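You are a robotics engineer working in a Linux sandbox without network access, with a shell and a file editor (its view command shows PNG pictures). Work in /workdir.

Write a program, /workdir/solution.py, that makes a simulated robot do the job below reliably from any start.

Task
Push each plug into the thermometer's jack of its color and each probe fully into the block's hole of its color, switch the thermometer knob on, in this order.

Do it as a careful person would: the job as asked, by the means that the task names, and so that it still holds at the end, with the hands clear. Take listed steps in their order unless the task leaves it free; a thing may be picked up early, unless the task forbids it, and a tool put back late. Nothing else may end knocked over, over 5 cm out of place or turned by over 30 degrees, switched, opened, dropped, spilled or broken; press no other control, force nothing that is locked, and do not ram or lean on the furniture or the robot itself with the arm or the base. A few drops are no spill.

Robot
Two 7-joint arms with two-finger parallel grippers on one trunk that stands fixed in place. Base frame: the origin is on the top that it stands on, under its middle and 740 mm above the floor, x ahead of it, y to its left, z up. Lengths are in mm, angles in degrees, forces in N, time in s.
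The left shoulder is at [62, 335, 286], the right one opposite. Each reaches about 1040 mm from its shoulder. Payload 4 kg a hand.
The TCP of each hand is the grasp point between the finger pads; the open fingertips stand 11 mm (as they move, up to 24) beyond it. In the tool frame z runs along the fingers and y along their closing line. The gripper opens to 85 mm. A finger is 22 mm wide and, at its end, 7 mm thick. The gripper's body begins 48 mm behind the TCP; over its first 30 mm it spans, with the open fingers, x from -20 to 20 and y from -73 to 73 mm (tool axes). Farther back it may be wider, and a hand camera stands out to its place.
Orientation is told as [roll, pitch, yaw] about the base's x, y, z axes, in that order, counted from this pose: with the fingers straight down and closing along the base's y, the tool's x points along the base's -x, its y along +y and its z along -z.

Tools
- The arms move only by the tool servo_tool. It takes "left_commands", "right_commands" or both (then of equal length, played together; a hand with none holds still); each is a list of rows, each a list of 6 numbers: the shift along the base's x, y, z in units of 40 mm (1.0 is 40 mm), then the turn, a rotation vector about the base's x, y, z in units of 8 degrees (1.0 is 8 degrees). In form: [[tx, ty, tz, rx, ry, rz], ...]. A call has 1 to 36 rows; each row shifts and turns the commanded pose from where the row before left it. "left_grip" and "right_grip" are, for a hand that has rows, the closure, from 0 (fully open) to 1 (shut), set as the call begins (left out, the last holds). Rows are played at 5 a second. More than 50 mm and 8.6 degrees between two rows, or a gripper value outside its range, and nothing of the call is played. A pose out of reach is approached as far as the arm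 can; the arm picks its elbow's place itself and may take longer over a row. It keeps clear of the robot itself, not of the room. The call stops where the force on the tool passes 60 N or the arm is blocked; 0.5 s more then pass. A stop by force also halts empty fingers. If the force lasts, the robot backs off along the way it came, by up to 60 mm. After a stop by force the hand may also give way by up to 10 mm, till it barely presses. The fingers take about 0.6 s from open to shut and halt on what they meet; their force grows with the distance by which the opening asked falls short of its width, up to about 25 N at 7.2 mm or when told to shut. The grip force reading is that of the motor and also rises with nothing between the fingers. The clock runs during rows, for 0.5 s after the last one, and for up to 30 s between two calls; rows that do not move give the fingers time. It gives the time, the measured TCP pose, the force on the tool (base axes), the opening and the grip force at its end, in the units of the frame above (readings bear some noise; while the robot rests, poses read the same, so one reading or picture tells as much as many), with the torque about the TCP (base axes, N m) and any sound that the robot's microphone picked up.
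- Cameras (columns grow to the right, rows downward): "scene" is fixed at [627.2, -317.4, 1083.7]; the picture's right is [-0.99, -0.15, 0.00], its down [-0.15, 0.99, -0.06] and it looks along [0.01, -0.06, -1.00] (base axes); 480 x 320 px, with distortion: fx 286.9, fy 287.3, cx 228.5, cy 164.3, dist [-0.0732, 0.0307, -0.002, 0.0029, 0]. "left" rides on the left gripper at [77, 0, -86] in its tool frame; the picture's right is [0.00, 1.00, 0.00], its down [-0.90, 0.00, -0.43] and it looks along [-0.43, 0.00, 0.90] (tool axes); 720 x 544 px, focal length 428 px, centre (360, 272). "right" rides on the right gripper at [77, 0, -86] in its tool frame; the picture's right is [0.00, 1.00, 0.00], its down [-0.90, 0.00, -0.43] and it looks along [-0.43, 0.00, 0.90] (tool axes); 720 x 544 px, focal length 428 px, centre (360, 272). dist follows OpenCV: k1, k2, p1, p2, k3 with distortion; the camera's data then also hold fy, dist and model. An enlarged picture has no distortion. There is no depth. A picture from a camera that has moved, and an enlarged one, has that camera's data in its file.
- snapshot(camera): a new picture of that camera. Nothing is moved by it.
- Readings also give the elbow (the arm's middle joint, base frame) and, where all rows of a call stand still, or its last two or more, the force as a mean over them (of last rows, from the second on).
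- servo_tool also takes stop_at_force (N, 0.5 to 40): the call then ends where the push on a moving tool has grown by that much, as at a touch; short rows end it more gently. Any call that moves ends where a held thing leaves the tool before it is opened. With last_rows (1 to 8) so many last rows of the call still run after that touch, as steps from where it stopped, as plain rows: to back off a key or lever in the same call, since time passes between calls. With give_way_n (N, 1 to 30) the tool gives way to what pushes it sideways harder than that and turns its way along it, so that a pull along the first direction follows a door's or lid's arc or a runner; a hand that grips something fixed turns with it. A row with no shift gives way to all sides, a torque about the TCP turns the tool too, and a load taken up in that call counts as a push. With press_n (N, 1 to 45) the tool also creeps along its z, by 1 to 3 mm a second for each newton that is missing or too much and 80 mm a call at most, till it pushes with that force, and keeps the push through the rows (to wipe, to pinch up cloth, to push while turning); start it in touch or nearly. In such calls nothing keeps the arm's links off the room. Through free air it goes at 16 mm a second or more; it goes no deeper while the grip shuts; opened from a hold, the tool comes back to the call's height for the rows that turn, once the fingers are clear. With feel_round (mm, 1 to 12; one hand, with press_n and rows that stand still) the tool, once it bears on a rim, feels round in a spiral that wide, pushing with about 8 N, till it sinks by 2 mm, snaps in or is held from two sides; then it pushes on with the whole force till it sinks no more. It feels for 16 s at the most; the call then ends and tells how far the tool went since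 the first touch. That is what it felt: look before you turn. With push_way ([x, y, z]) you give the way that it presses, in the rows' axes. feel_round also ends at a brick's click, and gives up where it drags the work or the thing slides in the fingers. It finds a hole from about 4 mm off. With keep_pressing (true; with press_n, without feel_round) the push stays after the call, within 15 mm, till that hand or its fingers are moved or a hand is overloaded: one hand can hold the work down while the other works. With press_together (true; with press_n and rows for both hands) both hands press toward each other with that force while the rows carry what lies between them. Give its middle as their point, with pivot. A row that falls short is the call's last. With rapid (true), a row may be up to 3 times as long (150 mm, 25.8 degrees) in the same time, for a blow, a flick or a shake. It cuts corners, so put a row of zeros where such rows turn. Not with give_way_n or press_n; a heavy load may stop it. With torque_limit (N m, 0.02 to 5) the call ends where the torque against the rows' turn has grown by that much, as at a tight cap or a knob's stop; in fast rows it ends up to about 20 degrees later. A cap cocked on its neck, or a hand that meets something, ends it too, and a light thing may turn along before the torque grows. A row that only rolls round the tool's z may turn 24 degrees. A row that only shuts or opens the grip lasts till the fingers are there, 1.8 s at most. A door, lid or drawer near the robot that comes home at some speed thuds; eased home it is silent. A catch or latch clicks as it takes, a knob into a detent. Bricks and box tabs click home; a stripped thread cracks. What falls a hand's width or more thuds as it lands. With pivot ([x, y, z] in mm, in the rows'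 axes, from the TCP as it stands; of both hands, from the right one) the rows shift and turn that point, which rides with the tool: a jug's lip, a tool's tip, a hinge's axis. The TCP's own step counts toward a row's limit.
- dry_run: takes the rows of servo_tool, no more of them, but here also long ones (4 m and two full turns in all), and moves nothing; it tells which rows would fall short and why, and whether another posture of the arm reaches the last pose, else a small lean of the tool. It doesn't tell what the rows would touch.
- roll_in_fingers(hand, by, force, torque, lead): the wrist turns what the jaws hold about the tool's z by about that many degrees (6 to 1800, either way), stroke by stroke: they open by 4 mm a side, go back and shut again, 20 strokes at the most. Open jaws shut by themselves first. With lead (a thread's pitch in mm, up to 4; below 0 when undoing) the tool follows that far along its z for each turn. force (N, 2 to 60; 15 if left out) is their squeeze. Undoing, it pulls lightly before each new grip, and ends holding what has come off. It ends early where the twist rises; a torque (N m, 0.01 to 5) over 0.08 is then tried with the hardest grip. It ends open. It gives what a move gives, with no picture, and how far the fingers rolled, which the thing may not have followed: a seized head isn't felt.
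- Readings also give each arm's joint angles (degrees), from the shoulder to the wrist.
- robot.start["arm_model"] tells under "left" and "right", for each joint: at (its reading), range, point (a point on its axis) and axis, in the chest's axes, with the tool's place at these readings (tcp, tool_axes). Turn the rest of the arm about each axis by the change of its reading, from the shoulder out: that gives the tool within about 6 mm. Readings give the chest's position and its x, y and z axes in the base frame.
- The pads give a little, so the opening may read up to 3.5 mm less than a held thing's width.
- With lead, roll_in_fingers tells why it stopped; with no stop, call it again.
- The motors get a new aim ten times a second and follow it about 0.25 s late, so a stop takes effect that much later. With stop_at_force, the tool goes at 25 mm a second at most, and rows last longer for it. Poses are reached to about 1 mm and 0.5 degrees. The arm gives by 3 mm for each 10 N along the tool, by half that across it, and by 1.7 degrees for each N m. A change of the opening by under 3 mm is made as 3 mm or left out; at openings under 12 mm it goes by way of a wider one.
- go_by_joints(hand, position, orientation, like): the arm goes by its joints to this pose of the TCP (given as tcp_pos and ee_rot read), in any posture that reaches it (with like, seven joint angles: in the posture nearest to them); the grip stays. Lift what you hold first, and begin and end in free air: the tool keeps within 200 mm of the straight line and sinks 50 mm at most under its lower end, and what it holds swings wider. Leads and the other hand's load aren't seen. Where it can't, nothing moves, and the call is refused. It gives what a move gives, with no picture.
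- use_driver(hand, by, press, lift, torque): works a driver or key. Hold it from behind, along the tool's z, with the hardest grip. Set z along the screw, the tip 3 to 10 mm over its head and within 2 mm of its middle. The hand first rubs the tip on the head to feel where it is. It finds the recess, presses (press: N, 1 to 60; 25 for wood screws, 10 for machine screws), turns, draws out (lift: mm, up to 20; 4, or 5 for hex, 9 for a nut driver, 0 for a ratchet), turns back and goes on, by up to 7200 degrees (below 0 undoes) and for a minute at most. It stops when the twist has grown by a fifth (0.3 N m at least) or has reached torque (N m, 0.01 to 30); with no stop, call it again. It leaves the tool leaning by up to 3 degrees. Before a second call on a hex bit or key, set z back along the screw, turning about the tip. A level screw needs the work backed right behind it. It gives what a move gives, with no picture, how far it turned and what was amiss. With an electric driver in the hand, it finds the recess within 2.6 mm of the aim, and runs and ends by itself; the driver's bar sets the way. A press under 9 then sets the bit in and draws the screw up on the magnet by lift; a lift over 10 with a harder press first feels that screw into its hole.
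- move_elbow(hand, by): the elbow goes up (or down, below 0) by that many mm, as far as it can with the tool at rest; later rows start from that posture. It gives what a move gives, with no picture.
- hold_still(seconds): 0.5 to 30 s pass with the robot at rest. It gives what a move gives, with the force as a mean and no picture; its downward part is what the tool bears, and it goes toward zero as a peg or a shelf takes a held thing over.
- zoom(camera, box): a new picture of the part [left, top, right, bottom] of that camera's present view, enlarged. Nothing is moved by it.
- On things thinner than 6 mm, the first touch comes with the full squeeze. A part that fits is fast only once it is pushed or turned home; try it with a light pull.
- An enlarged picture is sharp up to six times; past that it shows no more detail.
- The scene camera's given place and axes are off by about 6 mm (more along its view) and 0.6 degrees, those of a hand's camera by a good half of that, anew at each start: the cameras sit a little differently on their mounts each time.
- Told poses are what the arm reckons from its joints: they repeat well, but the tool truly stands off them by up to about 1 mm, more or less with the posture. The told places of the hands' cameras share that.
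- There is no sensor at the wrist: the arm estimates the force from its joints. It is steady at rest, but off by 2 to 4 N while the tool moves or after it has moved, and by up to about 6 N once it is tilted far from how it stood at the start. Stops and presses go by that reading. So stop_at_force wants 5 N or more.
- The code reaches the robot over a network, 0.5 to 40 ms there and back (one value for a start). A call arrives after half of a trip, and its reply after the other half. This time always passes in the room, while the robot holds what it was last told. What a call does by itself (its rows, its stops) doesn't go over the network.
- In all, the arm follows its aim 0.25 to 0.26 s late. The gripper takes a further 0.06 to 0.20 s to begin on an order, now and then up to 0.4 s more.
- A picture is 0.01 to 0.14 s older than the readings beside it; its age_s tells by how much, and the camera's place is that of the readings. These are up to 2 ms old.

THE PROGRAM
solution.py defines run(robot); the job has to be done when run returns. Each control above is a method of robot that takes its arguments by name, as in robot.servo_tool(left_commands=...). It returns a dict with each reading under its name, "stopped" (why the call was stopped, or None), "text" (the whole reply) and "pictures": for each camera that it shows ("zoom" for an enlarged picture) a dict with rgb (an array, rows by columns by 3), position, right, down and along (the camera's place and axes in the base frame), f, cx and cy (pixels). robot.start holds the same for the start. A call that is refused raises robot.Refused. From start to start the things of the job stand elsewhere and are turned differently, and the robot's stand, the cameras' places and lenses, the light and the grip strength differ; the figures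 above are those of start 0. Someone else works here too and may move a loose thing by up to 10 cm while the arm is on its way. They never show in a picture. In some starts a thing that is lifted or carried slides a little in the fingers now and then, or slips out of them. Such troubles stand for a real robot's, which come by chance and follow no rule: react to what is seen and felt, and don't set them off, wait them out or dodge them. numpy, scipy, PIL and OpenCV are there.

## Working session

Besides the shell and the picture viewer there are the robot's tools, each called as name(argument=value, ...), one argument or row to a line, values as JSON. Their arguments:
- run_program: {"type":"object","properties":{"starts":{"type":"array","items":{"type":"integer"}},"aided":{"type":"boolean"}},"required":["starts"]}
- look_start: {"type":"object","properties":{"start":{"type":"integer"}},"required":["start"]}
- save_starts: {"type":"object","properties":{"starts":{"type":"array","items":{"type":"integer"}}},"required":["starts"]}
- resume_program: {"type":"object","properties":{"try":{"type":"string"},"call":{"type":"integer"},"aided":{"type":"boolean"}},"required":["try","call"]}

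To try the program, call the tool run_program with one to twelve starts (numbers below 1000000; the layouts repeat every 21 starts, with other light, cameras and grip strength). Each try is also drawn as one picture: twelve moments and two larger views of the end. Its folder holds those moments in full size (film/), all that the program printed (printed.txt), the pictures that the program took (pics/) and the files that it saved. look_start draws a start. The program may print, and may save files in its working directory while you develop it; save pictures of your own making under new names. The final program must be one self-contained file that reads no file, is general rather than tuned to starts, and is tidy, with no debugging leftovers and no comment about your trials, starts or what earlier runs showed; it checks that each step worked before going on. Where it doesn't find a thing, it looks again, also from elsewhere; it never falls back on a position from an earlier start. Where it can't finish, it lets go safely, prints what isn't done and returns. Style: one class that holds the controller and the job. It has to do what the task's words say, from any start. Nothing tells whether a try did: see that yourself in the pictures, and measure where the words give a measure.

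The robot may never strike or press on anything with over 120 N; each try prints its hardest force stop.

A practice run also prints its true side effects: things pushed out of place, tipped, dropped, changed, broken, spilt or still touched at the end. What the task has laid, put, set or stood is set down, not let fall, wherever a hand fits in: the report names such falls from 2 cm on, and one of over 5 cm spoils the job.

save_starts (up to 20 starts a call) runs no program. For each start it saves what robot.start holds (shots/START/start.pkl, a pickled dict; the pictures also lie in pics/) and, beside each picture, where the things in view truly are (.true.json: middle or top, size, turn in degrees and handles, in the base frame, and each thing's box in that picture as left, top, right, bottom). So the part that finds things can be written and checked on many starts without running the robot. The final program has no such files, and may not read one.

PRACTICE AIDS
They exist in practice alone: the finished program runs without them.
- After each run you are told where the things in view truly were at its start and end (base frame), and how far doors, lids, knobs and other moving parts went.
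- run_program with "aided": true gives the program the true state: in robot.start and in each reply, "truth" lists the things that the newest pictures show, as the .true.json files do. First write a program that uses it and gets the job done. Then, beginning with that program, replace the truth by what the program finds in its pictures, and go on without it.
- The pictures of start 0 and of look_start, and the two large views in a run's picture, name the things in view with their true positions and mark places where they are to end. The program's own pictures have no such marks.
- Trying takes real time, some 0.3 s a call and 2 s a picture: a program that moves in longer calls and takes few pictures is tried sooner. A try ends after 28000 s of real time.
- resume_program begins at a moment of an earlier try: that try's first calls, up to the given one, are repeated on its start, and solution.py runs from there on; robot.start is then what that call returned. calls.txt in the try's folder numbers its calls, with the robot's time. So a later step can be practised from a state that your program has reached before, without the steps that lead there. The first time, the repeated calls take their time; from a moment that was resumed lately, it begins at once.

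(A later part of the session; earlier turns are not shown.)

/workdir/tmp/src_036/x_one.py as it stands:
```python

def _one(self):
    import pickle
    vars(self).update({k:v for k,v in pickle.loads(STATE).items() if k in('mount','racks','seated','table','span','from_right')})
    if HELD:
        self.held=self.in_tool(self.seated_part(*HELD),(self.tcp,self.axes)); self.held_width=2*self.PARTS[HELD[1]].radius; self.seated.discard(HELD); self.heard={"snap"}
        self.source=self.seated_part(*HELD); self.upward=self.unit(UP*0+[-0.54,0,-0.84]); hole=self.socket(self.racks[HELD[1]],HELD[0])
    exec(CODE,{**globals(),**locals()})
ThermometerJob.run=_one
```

```bash
cd /workdir; cat src/c_see.py
```

```text
    # ------------------------------------------------------------------ pictures

    def view_of(self, picture):
        """A picture with its camera, a soft mask for each colour and the fingers' shadow."""
        rgb = cv2.GaussianBlur(picture["rgb"].astype(np.float32), (0, 0), 0.7) + 6
        red, blue = np.log(rgb[..., 0] / rgb[..., 1]), np.log(rgb[..., 2] / rgb[..., 1])
        wood = np.clip((0.35 * red - 0.6 * blue) / 0.4825, 0, 1)
        vivid = np.hypot(red - 0.35 * wood, blue + 0.6 * wood)
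        hue = np.degrees(np.arctan2(blue + 0.3, red - 0.2))
        masks = {name: np.clip((vivid / level - 0.3) / 0.7, 0, 1)
                 * (np.abs(self.wrap(hue - middle)) < width)
                 for name, (middle, width, level) in self.COLOURS.items()}
        rows, columns = np.indices(red.shape) + 0.5
        rays = self.unit(np.dstack([columns - picture["cx"], rows - picture["cy"],
                                    np.full(red.shape, picture["f"])]))
        told = np.stack([picture[name] for name in ("right", "down", "along")], 1)
        view = Record(rgb=np.sqrt(rgb), shade=np.log(rgb.mean(2)), masks=masks, rays=rays,
                      f=picture["f"], middle=np.array([picture["cx"], picture["cy"]]) - 0.5,
                      told=(np.array(picture["position"]), told), hinges=self.hinges,
                      tool=(self.tcp, self.axes))
        view.origin, view.axes = self.mounted(view, self.mount, self.offsets)
        in_tool = rays @ (self.axes.T @ view.axes).T
        origin = (view.origin - self.tcp) @ self.axes
        hidden = np.zeros(red.shape, bool)
        for face in (12.0, 4.0, -4.0, -12.0):
            reach = (face - origin[0]) / np.minimum(in_tool[..., 0], -1e-3)
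            y, z = (origin[k] + reach * in_tool[..., k] for k in (1, 2))
            beside, behind = np.abs(y) - self.opening / 2, self.finger_reach(self.opening) - z
            hidden |= (behind > -1) & (beside > -0.7) & ((beside < 17) | (behind > 32 + face))
        view.open = (~hidden).astype(np.float32)
        return view

    @staticmethod
    def finger_reach(opening):
        """How far the fingertips stand beyond the TCP."""
        return float(np.interp(opening, [12, 34, 60, 85], [24, 23.3, 19, 11]))

    def mounted(self, view, mount, offsets):
        """The camera's place and axes, corrected for the joints and for how it sits on its mount."""
        origin, axes = self.corrected(view.told, view.hinges, offsets)
        return origin + axes @ mount[:3], axes @ Rotation.from_rotvec(mount[3:], degrees=True).as_matrix()

    @staticmethod
    def project(view, points):
        local = (points - view.origin) @ view.axes
        return view.f * local[..., :2] / np.maximum(local[..., 2:], 1.0) + view.middle

    def sample(self, view, image, points):
        """The image's values at a two-dimensional array of points in the room."""
        pixels = np.clip(self.project(view, points), -9, 9999).astype(np.float32)
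        return cv2.remap(image, pixels[..., 0], pixels[..., 1], cv2.INTER_LINEAR)

    def plane_grid(self, centre, half, step=1.0, yaw=0.0):
        """A level square of points; columns run along `yaw` and rows to its left."""
        span = np.arange(-half, half + step / 2, step)
        return (centre + span[None, :, None] * self.heading(yaw)
                + span[:, None, None] * self.heading(yaw + 90))

    @staticmethod
    def on_level(origin, rays, height):
        return origin + rays * ((height - origin[2]) / np.minimum(rays[..., 2:], -1e-3))

    # ------------------------------------------------------------------ thermometer and block

    def find_rack(self, view, kind, near, half, known=None):
        """Finds a row of five coloured discs at the height of this rack, or returns None."""
        size, step = self.RACKS[kind], 2.0
        grid = self.plane_grid(np.array([near[0], near[1], size.top]), half + 100, step)
        radius = np.hypot(*np.mgrid[-10:11, -10:11]) * step
        inside, ring = (radius > 5) & (radius < 13), (radius > 15.5) & (radius < 20)
        kernel = (inside / inside.sum() - ring / ring.sum()).astype(np.float32)
        discs = {name: cv2.filter2D(self.sample(view, mask * view.open, grid), -1, kernel)
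                 for name, mask in view.masks.items()}
        slots = [discs[name] for name in known.order] if known else [np.max(list(discs.values()), 0)] * 5
        facing = self.bearing(near - self.shoulder) - 90
        best, count = (0.0,), len(grid) - 100
        for yaw in known.yaw + np.arange(-30, 31, 1.5) if known else facing + np.arange(-90, 90, 1.5):
            shifts = np.round(50 + np.outer(np.arange(-2, 3), self.heading(yaw)[:2])
                              * self.SOCKET_STEP / step).astype(int)
            total = sum(disc[y:y + count, x:x + count] for disc, (x, y) in zip(slots, shifts))
            y, x = np.unravel_index(total.argmax(), total.shape)
            if total[y, x] > best[0]:
                best = total[y, x], yaw, grid[y + 50, x + 50], shifts + (x, y)
        if best[0] < (1.9 if known else 3.5):
            return None
        order = known.order if known else [max(discs, key=lambda name: discs[name][y, x])
                                           for x, y in best[3]]
        if len(set(order)) < 5:
            return None
        return Record(kind=kind, centre=best[2], yaw=float(best[1]), order=order, **vars(size))

    def disc_middles(self, view, rack):
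        """Rays (camera axes) to the middles of the discs whose rims show, and their places."""
        spokes = self.heading(np.arange(0, 360, 7.5))
        radii = self.DISC_RADIUS + np.arange(-4.875, 4, 0.25)
        rays, places = [], []
        for slot, colour in enumerate(rack.order):
            centre = self.socket(rack, colour)
            clear = view.open - sum(mask for name, mask in view.masks.items() if name != colour)
            for _ in range(3):
                points = centre + spokes[:, None] * radii[None, :, None]
                profile = self.sample(view, view.masks[colour], points)
                level = profile[:, :4].mean(1)
                good = ((level > 0.6) & (profile[:, -4:].mean(1) < 0.15)
                        & (self.sample(view, clear, points).min(1) > 0.6))
                if good.sum() < 12:
                    break
                edge = 0.25 * np.minimum(profile[good] / level[good, None], 1).sum(1) - 4.5
                fit = least_squares(lambda x: np.append(spokes[good, :2] @ x[:2] + x[2] - edge, x[2] / 2),
                                    np.zeros(3), loss="cauchy", f_scale=0.3)
                centre = centre + [*fit.x[:2], 0]
            if good.sum() >= 24 and np.sum(np.abs(fit.fun) < 0.5) >= 22:
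                rays.append((centre - view.origin) @ view.axes)
                places.append((slot - 2) * self.SOCKET_STEP)
        return np.reshape(rays, (-1, 3)), np.array(places)

    def disc_errors(self, origin, axes, discs, top, pose):
        points = self.on_level(origin, discs[0] @ axes.T, top)
        return (points[:, :2] - pose[:2] - np.outer(discs[1], self.heading(pose[2])[:2])).ravel()

    def refine_rack(self, view, rack):
        """The rack fitted to the rims of its discs, or None where too few of them show."""
        discs = self.disc_middles(view, rack)
        if len(discs[1]) < 2:
            return None
        fit = least_squares(lambda pose: self.disc_errors(view.origin, view.axes, discs, rack.top, pose),
                            [*rack.centre[:2], rack.yaw], loss="soft_l1", f_scale=0.4)
        misses = np.sort(np.linalg.norm(fit.fun.reshape(-1, 2), axis=1))
        if misses[-2 if len(misses) > 3 else -1] > 0.7 + 0.008 * np.ptp(discs[1]):
            return None
        return Record(**{**vars(rack), "centre": np.array([*fit.x[:2], rack.top]), "yaw": fit.x[2]})

    def calibrate(self, views):
        """Fits the camera's mount and the joints' offsets to views of the racks from several sides.
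        Returns both, and how far the discs then are from agreeing."""
        found = [(view, self.find_rack(view, kind, rack.centre, 20, rack))
                 for view in views for kind, rack in self.racks.items()]
        sightings = [(view, rack, self.disc_middles(view, rack)) for view, rack in found if rack]
        spread = np.repeat([3.0, 0.25, 0.08], [3, 3, 7])

        def errors(x):
            poses = dict(zip(self.racks, x[13:].reshape(2, 3)))
            return np.concatenate([0.3 * x[:13] / spread] + [
                self.disc_errors(*self.mounted(view, x[:6], x[6:13]), discs, rack.top, poses[rack.kind])
                for view, rack, discs in sightings])

        fit = least_squares(errors, np.concatenate(
            [self.mount, self.offsets] + [[*rack.centre[:2], rack.yaw] for rack in self.racks.values()]), loss="soft_l1")
        return fit.x[:6], fit.x[6:13], float(np.sqrt(np.mean(fit.fun[13:] ** 2)))

    def find_table(self, view, rack):
        """The table's front edge: the longest step from dark to bright before the thermometer."""
        best = (0.0,)
        for yaw in rack.yaw + np.arange(-25, 25.1, 0.5):
            grid = self.plane_grid(rack.centre * (1, 1, 0), 330, 3.0, yaw)[:72]
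            seen = self.sample(view, view.open, grid) > 0.99
            strip = self.sample(view, view.shade, grid)
            steps = (np.clip(strip[2:] - strip[:-2], -0.5, 0.5) * (seen[2:] & seen[:-2])).sum(1)
            if steps.max() > best[0]:
                best = steps.max(), yaw, grid[steps.argmax() + 1, 110]
        if best[0] < 12:
            return None
        return Record(yaw=best[1], front=best[2], along=self.heading(best[1]),
                      inward=self.heading(best[1] + 90))

    # ------------------------------------------------------------------ plugs and probes

    def outside(self, origin, rays, part, pin=False):
        """How far each ray passes outside a part's coloured outline, or that of its pin."""
        size = self.PARTS[part.kind]
        offset, cos = origin - part.centre, rays @ part.axis
        sin = np.sqrt(np.maximum(1 - cos ** 2, 1e-6))
        across = np.abs(rays @ np.cross(part.axis, offset)) / sin
        along = (offset @ part.axis - cos * (rays @ offset)) / sin
        end, wide = size.half, 0.65 * size.radius
        pieces = [(self.POINT - end - size.pin, -end, 2.0), (1.2 - end - size.pin, -end, 0.5)] if pin else [
            (-end, end, size.radius), (end, end + 3, wide), (end + 3, end + 6, wide / 2 + 1.2),
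            (end + 6, end + 10, 2.5), (end + 10, end + 14, 1.6)]
        return np.min([np.maximum(across - radius,
                                  np.abs(along - (low + high) / 2 * sin) - (high - low) / 2 * sin
                                  - np.abs(cos) * np.sqrt(np.maximum(radius ** 2 - across ** 2, 0)))
                       for low, high, radius in pieces], 0)

    def patch(self, view, part, margin):
        """The pixels round a part that nothing hides: their rays and colour values."""
        distance = np.linalg.norm(part.centre - view.origin)
        x, y = self.project(view, part.centre).astype(int)
        half, stride = int((40 + margin) * 1.5 * view.f / distance), max(1, int(0.6 * view.f / distance))
        window = np.s_[max(y - half, 0):max(y + half, 0):stride, max(x - half, 0):max(x + half, 0):stride]
        rays = view.rays[window].reshape(-1, 3) @ view.axes.T
        others = sum(mask[window] for name, mask in view.masks.items() if name != part.colour)
        keep = ((view.open[window] - others).ravel() > 0.6) & (self.outside(view.origin, rays, part) < margin)
        for rack in self.racks.values():
            keep &= np.linalg.norm(self.on_level(view.origin, rays, rack.top) - self.socket(rack, part.colour),
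                                   axis=1) > self.DISC_RADIUS + 1
        return Record(origin=view.origin, rays=rays[keep], pixel=distance / view.f, stride=stride,
                      values=view.masks[part.colour][window].ravel()[keep])

    def fit_outline(self, views, shape, spread):
        """Fits shape(x), a part, to its colour in the views; x stays within about `spread` of 0.

        The part comes back with its misfit (0 is perfect), the share of it that was in view and
        the share of it in which its colour was missing.
        """
        x = np.zeros(len(spread))
        for blur in (1.5, 0.0):
            patches = [self.patch(view, shape(x), 3 + 3 * blur) for view in views]

            def cover(patch, part):
                gap = self.outside(patch.origin, patch.rays, part) + self.THINNING.get(part.colour, 0) * patch.pixel
                return 0.5 - 0.5 * np.tanh(gap / (2 * max(blur, 0.55 * patch.pixel)))

            def errors(x):
                part = shape(x)
                return np.concatenate([(cover(p, part) - p.values) * p.pixel * p.stride for p in patches]
                                      + [0.5 * x / spread])

            x = least_squares(errors, x, max_nfev=20, xtol=1e-3, ftol=1e-4, method="lm").x
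        part = shape(x)
        patches = [self.patch(view, part, 5) for view in views]
        models = [cover(patch, part) for patch in patches]
        part.misfit = max(float(np.sum((model - patch.values) ** 2) + 1) / (model.sum() + 1)
                          for model, patch in zip(models, patches))
        part.missing = max(float(model @ (1 - patch.values) + 1) / (model.sum() + 1)
                           for model, patch in zip(models, patches))
        half = self.PARTS[part.kind].half
        line = part.centre + np.linspace(-half - 3, half + 14, 12)[None, :, None] * part.axis
        part.seen = min(float(self.sample(view, view.open, line).mean()) for view in views)
        return part

    def fit_lying(self, views, part, free):
        """Refines a part's pose; its height and slope are `free` only with two views or more."""
        yaw, slope = self.bearing(part.axis), np.degrees(np.arcsin(part.axis[2]))

        def shape(x):
            rise = np.radians(slope + x[4])
            return Record(colour=part.colour, kind=part.kind, centre=part.centre + x[:3],
                          axis=self.heading(yaw + x[3]) * np.cos(rise) + UP * np.sin(rise))

        spread = np.array([20, 20, 10, 40, 20] if free else [20, 20, 0.05, 40, 0.1])
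        return self.fit_outline(views, shape, spread)

    def fit_anyhow(self, views, part):
        """A part fitted to several views: lying as given, or else raised and sloping."""
        flat, guesses = self.fit_lying(views, part, False), [part]
        if flat.misfit > 0.3:
            ray = (views[0].origin - part.centre) / (views[0].origin - part.centre)[2]
            guesses += [Record(colour=part.colour, kind=part.kind, centre=part.centre + rise * ray,
                               axis=self.unit(self.heading(self.bearing(part.axis)) + slope * UP))
                        for rise, slope in product((-15, 0, 15, 30, 50, 70, 90), (-0.6, 0, 0.6))]
        size = self.PARTS[part.kind]
        raised = [fit for fit in (self.fit_lying(views, guess, True) for guess in guesses)
                  if fit.centre[2] > size.radius + size.half * abs(fit.axis[2]) - 2 and fit.misfit < flat.misfit - 0.04]
        return min([flat] + raised, key=lambda fit: fit.misfit)

    def within(self, rack, points, margin=0.0):
        """Whether points lie over a rack."""
        offset = points - rack.centre
        behind = offset @ self.heading(rack.yaw + 90)
        return ((np.abs(offset @ self.heading(rack.yaw)) < self.RACK_HALF + margin)
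                & (behind > -rack.front - margin) & (behind < rack.back + margin))

    def seated_part(self, colour, kind):
        centre = self.socket(self.racks[kind], colour) + self.PARTS[kind].half * UP
        return Record(colour=colour, kind=kind, centre=centre, axis=UP)

    def find_parts(self, view, colour, limit=0.25):
        """The plugs and probes of a colour that lie loose in the view and fit within a limit,
        best fit first."""
        rays = view.rays @ view.axes.T
        mask = (view.masks[colour] * view.open > 0.45) & (rays[..., 2] < -0.25)
        for kind, rack in self.racks.items():
            on_top = self.on_level(view.origin, rays[mask], rack.top)
            loose = np.linalg.norm(on_top - self.socket(rack, colour), axis=1) > self.DISC_RADIUS + 2
            if (colour, kind) in self.seated:
                loose &= self.outside(view.origin, rays[mask], self.seated_part(colour, kind)) > 2.5
            mask[mask] = loose
        mask = cv2.morphologyEx(mask.astype(np.uint8), cv2.MORPH_CLOSE, np.ones((3, 3), np.uint8))
        pixel = (view.origin[2] - 6) / np.maximum(-rays[..., 2], 0.25) / view.f
        width = cv2.distanceTransform(mask, cv2.DIST_L2, 5) * pixel
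        count, labels = cv2.connectedComponents((width > 3.9).astype(np.uint8))
        found = []
        for label in range(1, count):
            blob = rays[labels == label]
            floor = 0.0
            for rack in self.racks.values():
                if self.within(rack, self.on_level(view.origin, blob.mean(0), rack.top + 6)):
                    floor = rack.top
            points = self.on_level(view.origin, blob, floor + 6.5)
            centre = points.mean(0)
            inward = (centre - self.table.front) @ self.table.inward
            if (len(points) < 8 or width[labels == label].max() > 11
                    or not -15 < inward < self.TABLE_DEPTH + 15 or np.ptp(points, axis=0).max() > 80):
                continue
            axis = np.linalg.eigh(np.cov(points.T))[1][:, 2]
            guesses = [Record(colour=colour, kind=kind, axis=self.heading(self.bearing(axis) + flip),
                              centre=np.array([*centre[:2], floor + size.radius]))
                       for (kind, size), flip in product(self.PARTS.items(), (0, 180))
                       if (colour, kind) not in self.seated]
            fits = [self.fit_lying([view], guess, False) for guess in guesses]
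            found += sorted((fit for fit in fits if fit.seen > 0.95), key=lambda fit: fit.misfit)[:1]
        return sorted((part for part in found if part.misfit < limit), key=lambda part: part.misfit)

    def fit_held(self, first, second, hole):
        """The held part, in the room, fitted to two views with different things behind it.

        Its body is the colour that both views share, and what changes between them lies behind
        it. Its rear face is brighter than its side. A needle shows against the disc round `hole`.
        """
        part, axes = self.in_room(self.held, second.tool), second.tool[1]
        size, origin = self.PARTS[part.kind], second.origin
        ways = np.stack([part.axis, axes[:, 1], np.cross(part.axis, axes[:, 1])])
        scale = np.linalg.norm(part.centre - origin) / second.f
        body = np.minimum(1.5 * np.minimum(first.masks[part.colour], second.masks[part.colour]), 1)
        change = np.linalg.norm(2 * np.log(first.rgb / second.rgb), axis=2)
        # Between the pads the body mirrors the fingers, so colour that is missing counts little
        # unless something behind it shows there. The cord does not count at all.
        behind = 0.2 + 0.8 * np.clip((change - 0.5) / 0.4, 0, 1)
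        thick = cv2.morphologyEx(body, cv2.MORPH_OPEN, cv2.getStructuringElement(cv2.MORPH_ELLIPSE, (21, 21)))
        thick[int(self.project(second, part.centre + size.half * part.axis)[1]):] = 1
        window = np.s_[190:450:2, 310:410]
        free = ((second.open > 0) & (body < thick + 0.3))[window]
        rays, body, behind = second.rays[window][free] @ second.axes.T, body[window][free], behind[window][free]
        disc = self.plane_grid(hole, 12.5, 0.5)
        radius = np.linalg.norm(disc - hole, axis=2)
        others = sum(mask for name, mask in second.masks.items() if name != part.colour)
        shown = ((radius > 3.8) & (radius < 12.5) & (self.sample(second, second.open - others, disc) > 0.7)
                 & (part.kind == "probe"))
        disc_rays = self.unit(disc - origin)[shown]
        bare = 1 - self.sample(second, second.masks[part.colour], disc)[shown]
        arc = np.radians(np.arange(-50, 51, 10))[:, None]
        shades = {soft: cv2.GaussianBlur(first.shade + second.shade, (0, 0), 1.5 * soft) / 2 for soft in (1.5, 0.5)}

        def shape(x):
            axis = self.unit(self.turn(axes[:, 1], x[3]) @ part.axis + np.radians(x[4]) * axes[:, 1])
            return Record(colour=part.colour, kind=part.kind, axis=axis,
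                          centre=part.centre + x[:3] @ ways + size.half / 2 * (part.axis - axis))

        def errors(x, soft, keep):
            trial = shape(x)
            miss = 0.5 - 0.5 * np.tanh(self.outside(origin, rays[keep], trial) / soft) - body[keep]
            miss *= np.where(miss > 0, behind[keep], 1.0)
            needle = 0.5 - 0.5 * np.tanh(self.outside(origin, disc_rays, trial, True) / soft) - bare
            spokes = np.cos(arc) * np.cross(axes[:, 1], trial.axis) + np.sin(arc) * axes[:, 1]
            rim = trial.centre + (size.half - 0.7) * trial.axis + np.stack(
                [(size.radius + step) * spokes for step in (-0.5 - soft / 2, 0.5 + soft / 2)])
            face, side = self.sample(second, shades[soft], rim)
            return np.concatenate([1.4 * scale * miss, 0.5 * needle, 2 * np.exp(2 * np.minimum(side - face, 0)),
                                   np.arcsinh(x / (2.5, 2.0, 1.0, 5.0, 0.7))])

        fits = []
        for slide, pitch in product((0, -8, 8), (0, -6, 6, -15, 15, -28, 28)):
            x = np.array([slide, 0, 0, pitch, 0], float)
            for soft, margin in ((1.5, 9), (0.5, 3)):
                keep = self.outside(origin, rays, shape(x)) < margin
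                x = least_squares(lambda y: errors(x + y - 1, soft, keep), np.ones(5), method="lm", diff_step=0.1,
                                  max_nfev=70, xtol=1e-3, ftol=1e-3).x + x - 1
            fits.append((np.sum(errors(x, 0.5, np.s_[:]) ** 2), *x))
        misfit, *x = min(fits)
        return Record(**vars(shape(np.array(x))), misfit=misfit)

    def find_hole(self, view, colour, near, reach):
        """The middle of a socket's dark hole in its bright rim, or None where it does not show."""
        step = 0.2
        grid = self.plane_grid(near, reach + 6, step)
        radius = np.hypot(*np.mgrid[-30:31, -30:31]) * step

        def mean(image, zone):
            return cv2.filter2D(self.sample(view, image, grid), -1, (zone / zone.sum()).astype(np.float32))[30:-30, 30:-30]

        contrast = mean(view.shade, (radius > 2.3) & (radius < 2.9)) - mean(view.shade, radius < 1.8)
        disc = mean(view.masks[colour], radius > 4) * mean(1 - view.masks[colour], radius < 2.8)
        y, x = np.unravel_index((contrast + disc).argmax(), disc.shape)
        return grid[y + 30, x + 30] if contrast[y, x] > 0.3 and disc[y, x] > 0.3 else None

    def find_point(self, view, part):
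        """How far a needle's point, seen against its disc, is off its expected place; None if unseen."""
        sight = self.unit(self.tip(part) - view.origin)
        onward = self.unit(sight * (sight @ part.axis) - part.axis)
        ways = np.stack([onward, np.cross(sight, onward)])
        arc = np.radians(np.arange(-90, 91, 10))
        spokes = np.c_[np.cos(arc), np.sin(arc)] @ ways
        steps = np.mgrid[-8:8.1:0.2, -2.4:2.5:0.2].reshape(2, -1).T @ ways
        centres = (self.tip(part) + self.POINT * part.axis + steps)[:, None]
        scores = np.mean([(self.sample(view, view.masks[part.colour], centres + (2 + gap) * spokes)
                           - self.sample(view, view.masks[part.colour], centres + (2 - gap) * spokes)).mean(1)
                          for gap in (0.3, 0.7)], 0)
        step = steps[scores.argmax()]
        return step - sight * step[2] / sight[2] if scores.max() > 0.5 else None

    def standing_out(self, view, colour, kind):
        """About how far a part stands out of its socket, by its rear end; None if it is not there."""
        size = self.PARTS[kind]
        steps = np.mgrid[-1.4:1.5:0.7, -1.4:1.5:0.7, -2:size.pin + 1:0.5].reshape(3, -1).T
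        end = self.socket(self.racks[kind], colour) + (size.height - 0.7) * UP
        across = self.unit(np.cross(UP, view.origin - end))
        arc = np.radians(np.r_[-145:146:10])
        spokes = np.outer(np.cos(arc), np.cross(across, UP)) + np.outer(np.sin(arc), across)
        inner = np.vstack([end + (size.radius - 0.9) * spokes] + [
            end + rise * UP + side * width * across for side in (-1, 1) for rise, width in ((7, 2.2), (9, 1.8))])
        outer = inner + 1.6 * np.vstack([spokes, -across, -across, across, across])
        inner, outer = inner + steps[:, None], outer + steps[:, None]
        edge = np.linalg.norm(self.sample(view, view.rgb, inner) - self.sample(view, view.rgb, outer), axis=2)
        inside, around = (self.sample(view, view.masks[colour], points) for points in (inner, outer))
        scores = (inside * (np.minimum(edge / 5, 1) + 1 - around)).mean(1) / 2 - 0.003 * np.sum(steps[:, :2] ** 2, 1)
        return float(steps[scores.argmax(), 2]) if scores.max() > 0.28 else None

    def arch_side(self, view):
        """To which side the held part's cord arches: 1 for the picture's right, -1 for its left."""
        part = self.in_room(self.held, view.tool)
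        x, y = self.project(view, part.centre + (self.PARTS[part.kind].half + 8) * part.axis).astype(int)
        mask = (view.masks[part.colour] * view.open > 0.5).astype(np.uint8)
        near = cv2.morphologyEx(mask, cv2.MORPH_OPEN, np.ones((5, 5), np.uint8))[:y + 50]
        return 1 if near[:, x + 25:].sum() > near[:, :x - 25].sum() else -1

    def cord_near(self, view, colour, hole, radius):
        """The colour of another lead's cord that shows within a radius of a hole; None if none."""
        grid = self.plane_grid(hole + 1.5 * UP, radius + 0.5, 0.5)
        near = grid[np.linalg.norm(grid - hole, axis=2) < radius][None]
        count, other = max((np.sum(self.sample(view, mask * view.open, near) > 0.7), name)
                           for name, mask in view.masks.items() if name != colour)
        return other if count > 30 else None
```

```bash
cd /workdir; cat src/z_dev.py src/x_order.py src/x_one.py; cat build.sh; cat tmp/ed.py; cat tmp/mk.py; ls tmp/src_036; ls runs | tail -15
```

```text
# ---------------- dev wrapper
import time, functools, traceback, pickle
np.set_printoptions(precision=1, suppress=True, linewidth=220)
_U=np.array([1,-1,0])/2**.5;_V=np.array([1,1,0])/2**.5
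def _uv(p): p=np.asarray(p,float); return np.array([p@_U,p@_V,p[2]])
_f=open('log.txt','w')
def LOG(*a): print(*a,file=_f,flush=True)
def _fmt(x):
    if isinstance(x,Record):
        d=vars(x)
        if 'axis' in d: return '<%s %s c=%s hd=%.0f sl=%.0f%s>'%(x.colour,x.kind,_uv(x.centre),ThermometerJob.wrap(ThermometerJob.bearing(x.axis)+45),np.degrees(np.arcsin(np.clip(x.axis[2],-1,1))),' m=%.2f'%x.misfit if 'misfit' in d else '')
        if 'lean' in d: return '<grip %d %d %d r%d cost %.0f>'%(x.lean,x.twist,x.slide,x.roll,d.get('cost',-1))
        if 'rays' in d: return '<view %s>'%d.get('n')
        if 'order' in d: return '<rack %s %s %.1f>'%(x.kind,_uv(x.centre),x.yaw+45)
    if isinstance(x,(tuple,list)): return '('+','.join(map(_fmt,x))+')'
    if isinstance(x,np.ndarray) and x.shape==(3,): return str(_uv(x))
    if isinstance(x,float): return '%.2f'%x
    return str(x)
class _Robot:
    def __init__(s,r): s.r=r; s.n=0; s.start=r.start; s.Refused=r.Refused; s.truth={}
    def __getattr__(s,name):
        def call(**k):
            s.n+=1
            out=getattr(s.r,name)(**k)
            for t in out.get('truth') or []: s.truth[t['name']]=t
            if 'right_tcp_pos' in out:
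                kk={a:(len(b) if 'commands' in a else round(b,2) if isinstance(b,float) else b) for a,b in k.items()}
                LOG('    #%d t=%.0f'%(s.n,out['t']),name[:5],*['%s=%s'%(a.replace('right_','')[:7],b) for a,b in kk.items()],_uv(out['right_tcp_pos']),'q',np.round(out['right_joint angles']).astype(int),'F',_uv(out.get('right_mean force',out['right_force'])),'w',out['right_grip_width'],(out['stopped'] or '')[:90],*[l for l in out['text'].split('\n') if 'heard' in l])
            else: LOG('    #%d'%s.n,name,k.get('camera'))
            return out
        return call
def _wrap(name):
    f=getattr(ThermometerJob,name)
    @functools.wraps(f)
    def g(self,*a,**k):
        if name in _ENTER: LOG('>',name,_fmt(a))
        try: r=f(self,*a,**k)
        except ThermometerJob.Setback as e:
            if not hasattr(e,'logged'): LOG('!!',name,e); e.logged=1
            raise
        if name in('look','look_closely'):
            r.n=self.robot.n; self._last=r.tool; LOG('  held',_fmt(self.held and self.in_room(self.held,r.tool))) if name!='look' else 0
            pickle.dump(dict(tcp=self.tcp,axes=self.axes,opening=self.opening,mount=self.mount,offsets=self.offsets,joints=self.joints,hinges=self.hinges,held=self.held,racks=dict(self.racks),seated=set(self.seated),table=self.table,span=self.span,from_right=set(self.from_right),loose=dict(self.loose),truth=dict(self.robot.truth)),open('state_%03d.pkl'%r.n,'wb'))
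        elif name in _EXIT:
            LOG('<',name,_fmt(r))
            p=r[0] if name=='inspect' else r
            if isinstance(p,Record) and hasattr(p,'axis'):
                t=self.robot.truth.get(p.colour+' '+p.kind)
                if t: LOG('  truth',_uv(t['centre']),'hd',t['yaw']+135,'tilt',t.get('tilt'),'err',_uv(p.centre-p.axis*(2 if p.kind=='plug' else 30)-t['centre']))
        if name=='touch_top':
            p=self.in_room(self.held,(self.tcp,self.axes)); h=self.held; tc=self._last[0]+self._last[1]@h.centre; ax=self._last[1]@h.axis
            t=self.robot.truth.get(p.colour+' '+p.kind)
            if t: LOG('  touched err',_uv(tc-ax*(2 if p.kind=='plug' else 30)-t['centre']))
        if name=='survey': LOG('mount',self.mount,self.offsets.round(2).tolist(),_fmt(list(self.racks.values())),self.table.yaw)
        if name=='sweep': LOG('loose',_fmt(list(self.loose.values())))
        return r
    setattr(ThermometerJob,name,g)
_ENTER="survey examine park let_go push_on_end turn_part grip_again check_row clear_socket sweep brush draw_out inspect hover pick lay_down seat install switch_on tow go_home".split()
_EXIT='arch_side grip_again draw_out inspect examine push_on_end find_point choose_grip fit_held calibrate find_hole cord_near standing_out find_knob enter hover lead_order'.split()
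for _n in set(_ENTER+_EXIT+['look','look_closely','touch_top']):
    if hasattr(ThermometerJob,_n): _wrap(_n)
def run(robot):
    t=time.time()
    try: ThermometerJob(_Robot(robot)).run()
    except Exception as e: print('ENDED',repr(e)[:80]); LOG(traceback.format_exc())
    print('real %.0f s'%(time.time()-t))

_run0=ThermometerJob.run
def _run(self):
    _run0(self); self.look_at(self.table_point(0,230),330,10)
ThermometerJob.run=_run

def _one(self):
    import pickle
    vars(self).update({k:v for k,v in pickle.loads(STATE).items() if k in('mount','offsets','racks','seated','table','span','from_right')})
    if HELD:
        self.held=self.in_tool(self.seated_part(*HELD),(self.tcp,self.axes)); self.held_width=2*self.PARTS[HELD[1]].radius; self.seated.discard(HELD); self.heard={"snap"}
        self.source=self.seated_part(*HELD); self.upward=self.unit(UP*0+[-0.54,0,-0.84]); hole=self.socket(self.racks[HELD[1]],HELD[0])
    exec(CODE,{**globals(),**locals()})
ThermometerJob.run=_one
#!/bin/bash
cd /workdir/src
cat a_head.py a2_init.py b_geom.py c_see.py d_move.py e_job.py > ../tmp/job.py
if [ "$1" = final ]; then cp ../tmp/job.py ../solution.py; else cat ../tmp/job.py z_dev.py $1 > ../solution.py; fi
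python3 -m py_compile ../solution.py && wc -l ../solution.py
def sub(f,old,new,cnt=1):
    s=open(f).read(); assert s.count(old)>=1,(f,old); open(f,'w').write(s.replace(old,new) if cnt==0 else s.replace(old,new,cnt))
def between(f,a,b,new):
    s=open(f).read(); i=s.index(a); k=s.index(b,i) if b else len(s); open(f,'w').write(s[:i]+new+s[k:])
H,I,G,C,D,J,Z=['/workdir/src/'+n for n in 'a_head.py a2_init.py b_geom.py c_see.py d_move.py e_job.py z_dev.py'.split()]
# mk.py run state_n "held or None" "code": dev build that resumes with that state
import sys,pickle,os,glob
sys.argv[2]=max(k for k in (int(f.split('_')[-1][:-4]) for f in glob.glob(f'runs/{sys.argv[1]}/state_*.pkl')) if k<=int(sys.argv[2])); print('state',sys.argv[2])
s=pickle.load(open(f'runs/{sys.argv[1]}/state_{int(sys.argv[2]):03d}.pkl','rb')); s={k:s[k] for k in('mount','offsets','racks','seated','table','span','from_right') if k in s}
os.system('./build.sh x_one.py >/dev/null'); open('solution.py','a').write(f'\nSTATE={pickle.dumps(s)!r}\nHELD={sys.argv[3]}\nCODE={sys.argv[4]!r}\n')
a2_init.py
a_head.py
b_geom.py
c_see.py
d_move.py
e_job.py
x_one.py
x_order.py
z_dev.py
033_start2
034_start6
035_start6
036_start44
036_start47
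036_start50
036_start52
036_start53
036_start55
036_start56
036_start57
036_start59
036_start60
036_start61
036_start62
```

```bash
cd /workdir; export PYTHONPATH=$PYTHONPATH:tmp; cat tmp/ov.py; python3 tmp/ov.py 0.62 4 '> park \(\(blue' 036_start44 036_start47 036_start50 036_start52 036_start53 036_start55 036_start56 036_start57 036_start59 036_start60 036_start61 036_start62
```

```text
# ov.py scale cols pattern run...: rectified first picture after each log line matching pattern ('END' = last picture)
from rp import *
box=[a for a in sys.argv if a.startswith('box=')]; sys.argv=[a for a in sys.argv if a not in box]
u0,u1,w0,w1,z=map(int,box[0][4:].split(',')) if box else (-330,300,-200,170,0)
scale,cols,pat=float(sys.argv[1]),int(sys.argv[2]),sys.argv[3]; ims=[]
for run in sys.argv[4:]:
  L=open(f'runs/{run}/log.txt').read().split('\n')
  k=max(i for i,l in enumerate(L) if 'snapshot' in l); L.insert(k,'END')
  for i,l in enumerate(L):
    if re.match(pat,l):
        n=next(int(re.match(r' +#(\d+)',k)[1]) for k in L[i:] if 'snapshot' in k)
        j,v=at(run,n); c=j.racks['plug'].centre+z*UP
        u,w=np.meshgrid(np.arange(u0,u1,1/scale),np.arange(w1,w0,-1/scale))
        g=c+u[...,None]*U+w[...,None]*V
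        im=cv2.convertScaleAbs(j.sample(v,v.raw,g)[:,:,::-1].copy(),alpha=1.35); cv2.putText(im,f'{run[9:]}:{n} '+re.sub(r'\W+',' ',l),(3,12),0,0.45,(0,255,255),1); ims.append(im)
out(ims,cols)
```

View /workdir/tmp/a.png

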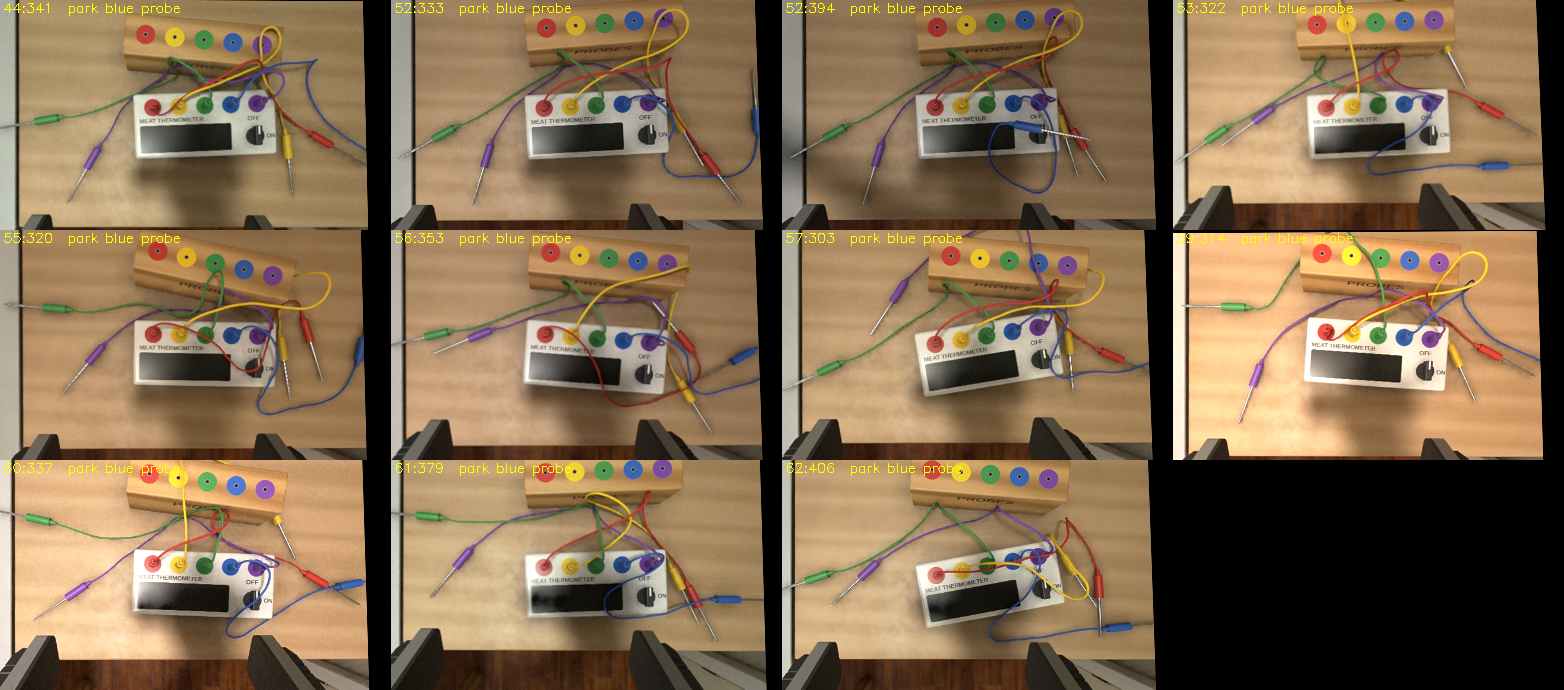

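```bash
cd /workdir; export PYTHONPATH=$PYTHONPATH:tmp; for r in 44 52 53 55 56 57 59 60 61 62; do echo $r $(grep -h '^> let_go' runs/036_start$r/log.txt | sed -E 's/> let_go \(<(...)[a-z]* (p..)[a-z]* c=\[ *([0-9.-]+) +([0-9.-]+) +[0-9. -]+\] hd=([-0-9]+).*/\1-\2 \3,\4,\5;/' | sed -E 's/\.[0-9]?//g'); done; python3 tmp/ov.py 0.62 4 '> install \(\(red,plug' 036_start44 036_start52 036_start53 036_start55 036_start56 036_start57 036_start59 036_start60 >/dev/null; cp tmp/a.png tmp/b.png;  python3 tmp/ov.py 0.62 4 '> inspect \(\(red,plug' 036_start44 036_start52 036_start53 036_start55 036_start56 036_start57
```

```text
44 pur-plu 644,60,135; yel-plu 762,70,30; red-plu 741,70,30; blu-plu 762,70,-0; blu-pro 954,73,147; red-pro 746,63,157; yel-pro 814,62,162;
52 pur-plu 775,60,150; yel-plu 755,60,15; red-plu 756,60,15; blu-plu 755,60,0; blu-pro 783,54,158; red-pro 741,50,158; yel-pro 809,51,163;
53 pur-plu 552,89,91; yel-plu 553,79,76; red-plu 532,69,-14; blu-plu 512,68,-14; blu-pro 966,81,158; red-pro 768,34,163; yel-pro 810,36,163;
55 gre-plu 567,68,135; yel-plu 766,49,45; red-plu 762,59,0; blu-plu 779,49,0; blu-pro 980,121,164; red-pro 773,55,164; yel-pro 814,54,164;
56 pur-plu 509,91,120; yel-plu 769,52,0; red-plu 771,52,0; blu-plu 770,52,0; blu-pro 807,39,161; red-pro 670,44,156; yel-pro 545,67,142; gre-pro 415,97,32;
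57 yel-plu 761,51,30; red-plu 760,51,0; blu-plu 760,51,0; blu-pro 948,90,154; red-pro 814,52,149; yel-pro 720,39,164; pur-pro 590,38,14;
59 yel-plu 768,59,45; red-plu 766,59,45; blu-plu 770,59,15; blu-pro 961,108,156; red-pro 776,64,161; yel-pro 728,48,161;
60 gre-plu 547,60,135; yel-plu 528,90,45; red-plu 529,60,-15; blu-plu 528,60,-15; blu-pro 945,79,158; red-pro 545,36,8; yel-pro 862,39,173;
61 yel-plu 596,62,30; red-plu 633,52,-0; blu-plu 518,92,-15; gre-plu 555,92,120; blu-pro 988,50,157; red-pro 530,35,-3; yel-pro 879,99,117;
62 yel-plu 773,53,0; red-plu 536,82,-15; blu-plu 536,82,-15; blu-pro 992,85,160; red-pro 763,37,165; yel-pro 901,50,156;
```

View /workdir/tmp/a.png

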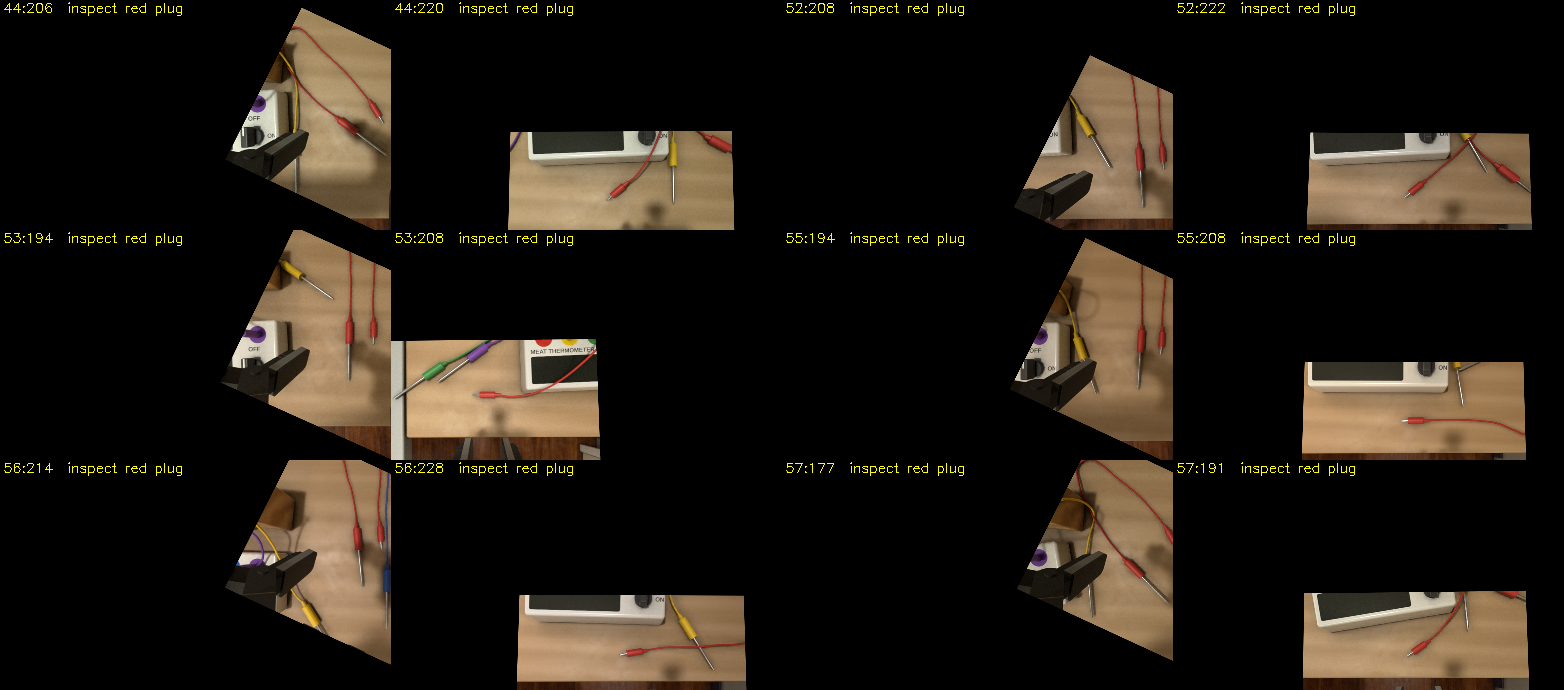

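```bash
cd /workdir; export PYTHONPATH=$PYTHONPATH:tmp; grep -n '^> pick.*<grip -\?[0-9]* -\?90 ' runs/036*/log.txt runs/03[0-5]*/log.txt | cut -c1-170; cat tmp/rp.py; python3 tmp/ov.py 1.0 3 '< choose_grip <grip -?\d+ -?90 ' 036_start56 036_start61 036_start47 036_start50 box=-260,260,-190,120,0
```

```text
runs/036_start56/log.txt:752:> pick (<purple probe c=[458.5 250.4   6.9] hd=45 sl=0 m=0.06>,<grip 15 90 -6 r0 cost -1>)
runs/036_start56/log.txt:784:> pick (<purple probe c=[468.4 265.1   6.9] hd=45 sl=0 m=0.08>,<grip 0 90 0 r0 cost -1>)
runs/036_start61/log.txt:121:> pick (<green plug c=[583.3 212.    5.9] hd=115 sl=-0 m=0.08>,<grip -25 -90 6 r0 cost -1>)
runs/036_start61/log.txt:164:> pick (<green plug c=[588.2 210.3   5.9] hd=108 sl=-0 m=0.07>,<grip 25 90 -6 r0 cost -1>)
runs/032_start1/log.txt:270:> pick (<yellow probe c=[837.2 199.9   7. ] hd=83 sl=-0 m=0.12>,<grip 0 -90 -6 r0 cost -1>)
import sys,pickle,json,glob,re; sys.path.insert(0,'/workdir/tmp')
from job import *
from pv import pic
np.set_printoptions(precision=1,suppress=True,linewidth=200)
U=np.array([1,-1,0])/2**.5;V=np.array([1,1,0])/2**.5
def uv(p): p=np.asarray(p,float); return np.array([p@U,p@V,p[2]])
def xy(u,v,z): return U*u+V*v+UP*z
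class _R: Refused=KeyError; start=pickle.load(open('/workdir/shots/0/start.pkl','rb'))
import functools
@functools.lru_cache(None)
def joints(run):
    Q={};q=None
    for l in open(f'runs/{run}/log.txt'):
        m=re.search(r' q \[([^]]*)\]',l)
        if m: q=np.array(m[1].split(),float)
        m=re.match(r' +#(\d+) (snap|zoom)',l)
        if m: Q[int(m[1])]=q
    return Q
def states(run): return sorted(int(f.split('_')[-1][:-4]) for f in glob.glob(f'runs/{run}/state_*.pkl'))
def at(run,n,j=None):
    j=j or ThermometerJob(_R)
    s=pickle.load(open(f'runs/{run}/state_{int(n):03d}.pkl','rb')); vars(j).update(s)
    if 'hinges' not in s: j.joints=joints(run)[int(n)]; j.hinges=j.joint_axes(j.joints)
    f=pic(run,n); d=json.load(open(f[:-4]+'.json')); d={k:(np.array(v,float) if isinstance(v,list) else v) for k,v in d.items()}
    d['rgb']=cv2.imread(f)[:,:,::-1].copy(); v=j.view_of(d); v.raw=d['rgb']
    return j,v
def fmt(x): return '<%s %s %s hd=%.0f sl=%.1f m=%.2f>'%(x.colour,x.kind,uv(x.centre),ThermometerJob.wrap(ThermometerJob.bearing(x.axis)+45),np.degrees(np.arcsin(np.clip(x.axis[2],-1,1))),getattr(x,'misfit',0))
def tru(j,colour,kind):
    t=j.truth.get(colour+' '+kind); return t and 'truth %s hd=%.0f tilt=%s'%(uv(t['centre']),t['yaw']+135,t.get('tilt'))
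def mid(p): return uv(p.centre-p.axis*(2 if p.kind=='plug' else 30))
BGR=dict(red=(0,0,255),yellow=(0,255,255),green=(0,255,0),blue=(255,120,0),purple=(255,0,200))
def show(j,v,parts=(),box=None,scale=1,mask=False):
    im=(255*(v.raw[:,:,::-1]/255.)**0.8).astype(np.uint8)
    if mask: im=np.clip(sum(v.masks[k][...,None]*np.array(BGR[k]) for k in BGR)+(1-v.open[...,None])*60,0,255).astype(np.uint8)
    x0,y0,x1,y1=box or (0,0,720,544)
    im=cv2.resize(im[y0:y1,x0:x1],None,fx=scale,fy=scale,interpolation=cv2.INTER_CUBIC)
    rays=(v.rays[y0:y1,x0:x1]@v.axes.T).reshape(-1,3)
    for p in parts:
        for pin in(False,True):
            d=cv2.resize(j.outside(v.origin,rays,p,pin).reshape(y1-y0,x1-x0),im.shape[1::-1])
            cv2.drawContours(im,cv2.findContours((d<0).astype(np.uint8),cv2.RETR_LIST,cv2.CHAIN_APPROX_NONE)[0],-1,(255,255,0) if pin else (255,255,255),1)
    return im
def out(ims,cols=None):
    cols=cols or len(ims); ims=list(ims)
    while len(ims)%cols: ims.append(ims[0]*0)
    cv2.imwrite('tmp/a.png',np.vstack([np.hstack(ims[i:i+cols]) for i in range(0,len(ims),cols)]))
def picks(run):
    L=open(f'runs/{run}/log.txt').read().split('\n')
    for i,l in enumerate(L):
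        m=re.match(r'> pick \(<(\w+) (\w+).*<view (\d+)>,<grip (\S+) (\S+) (\S+)',l)
        if m:
            n=[re.match(r' +#(\d+) snap',k) for k in L[i+1:i+8]]; n=[k for k in n if k]
            if n: yield m[1],m[2],int(m[3]),int(n[0][1]),tuple(map(int,m.groups()[3:]))
```

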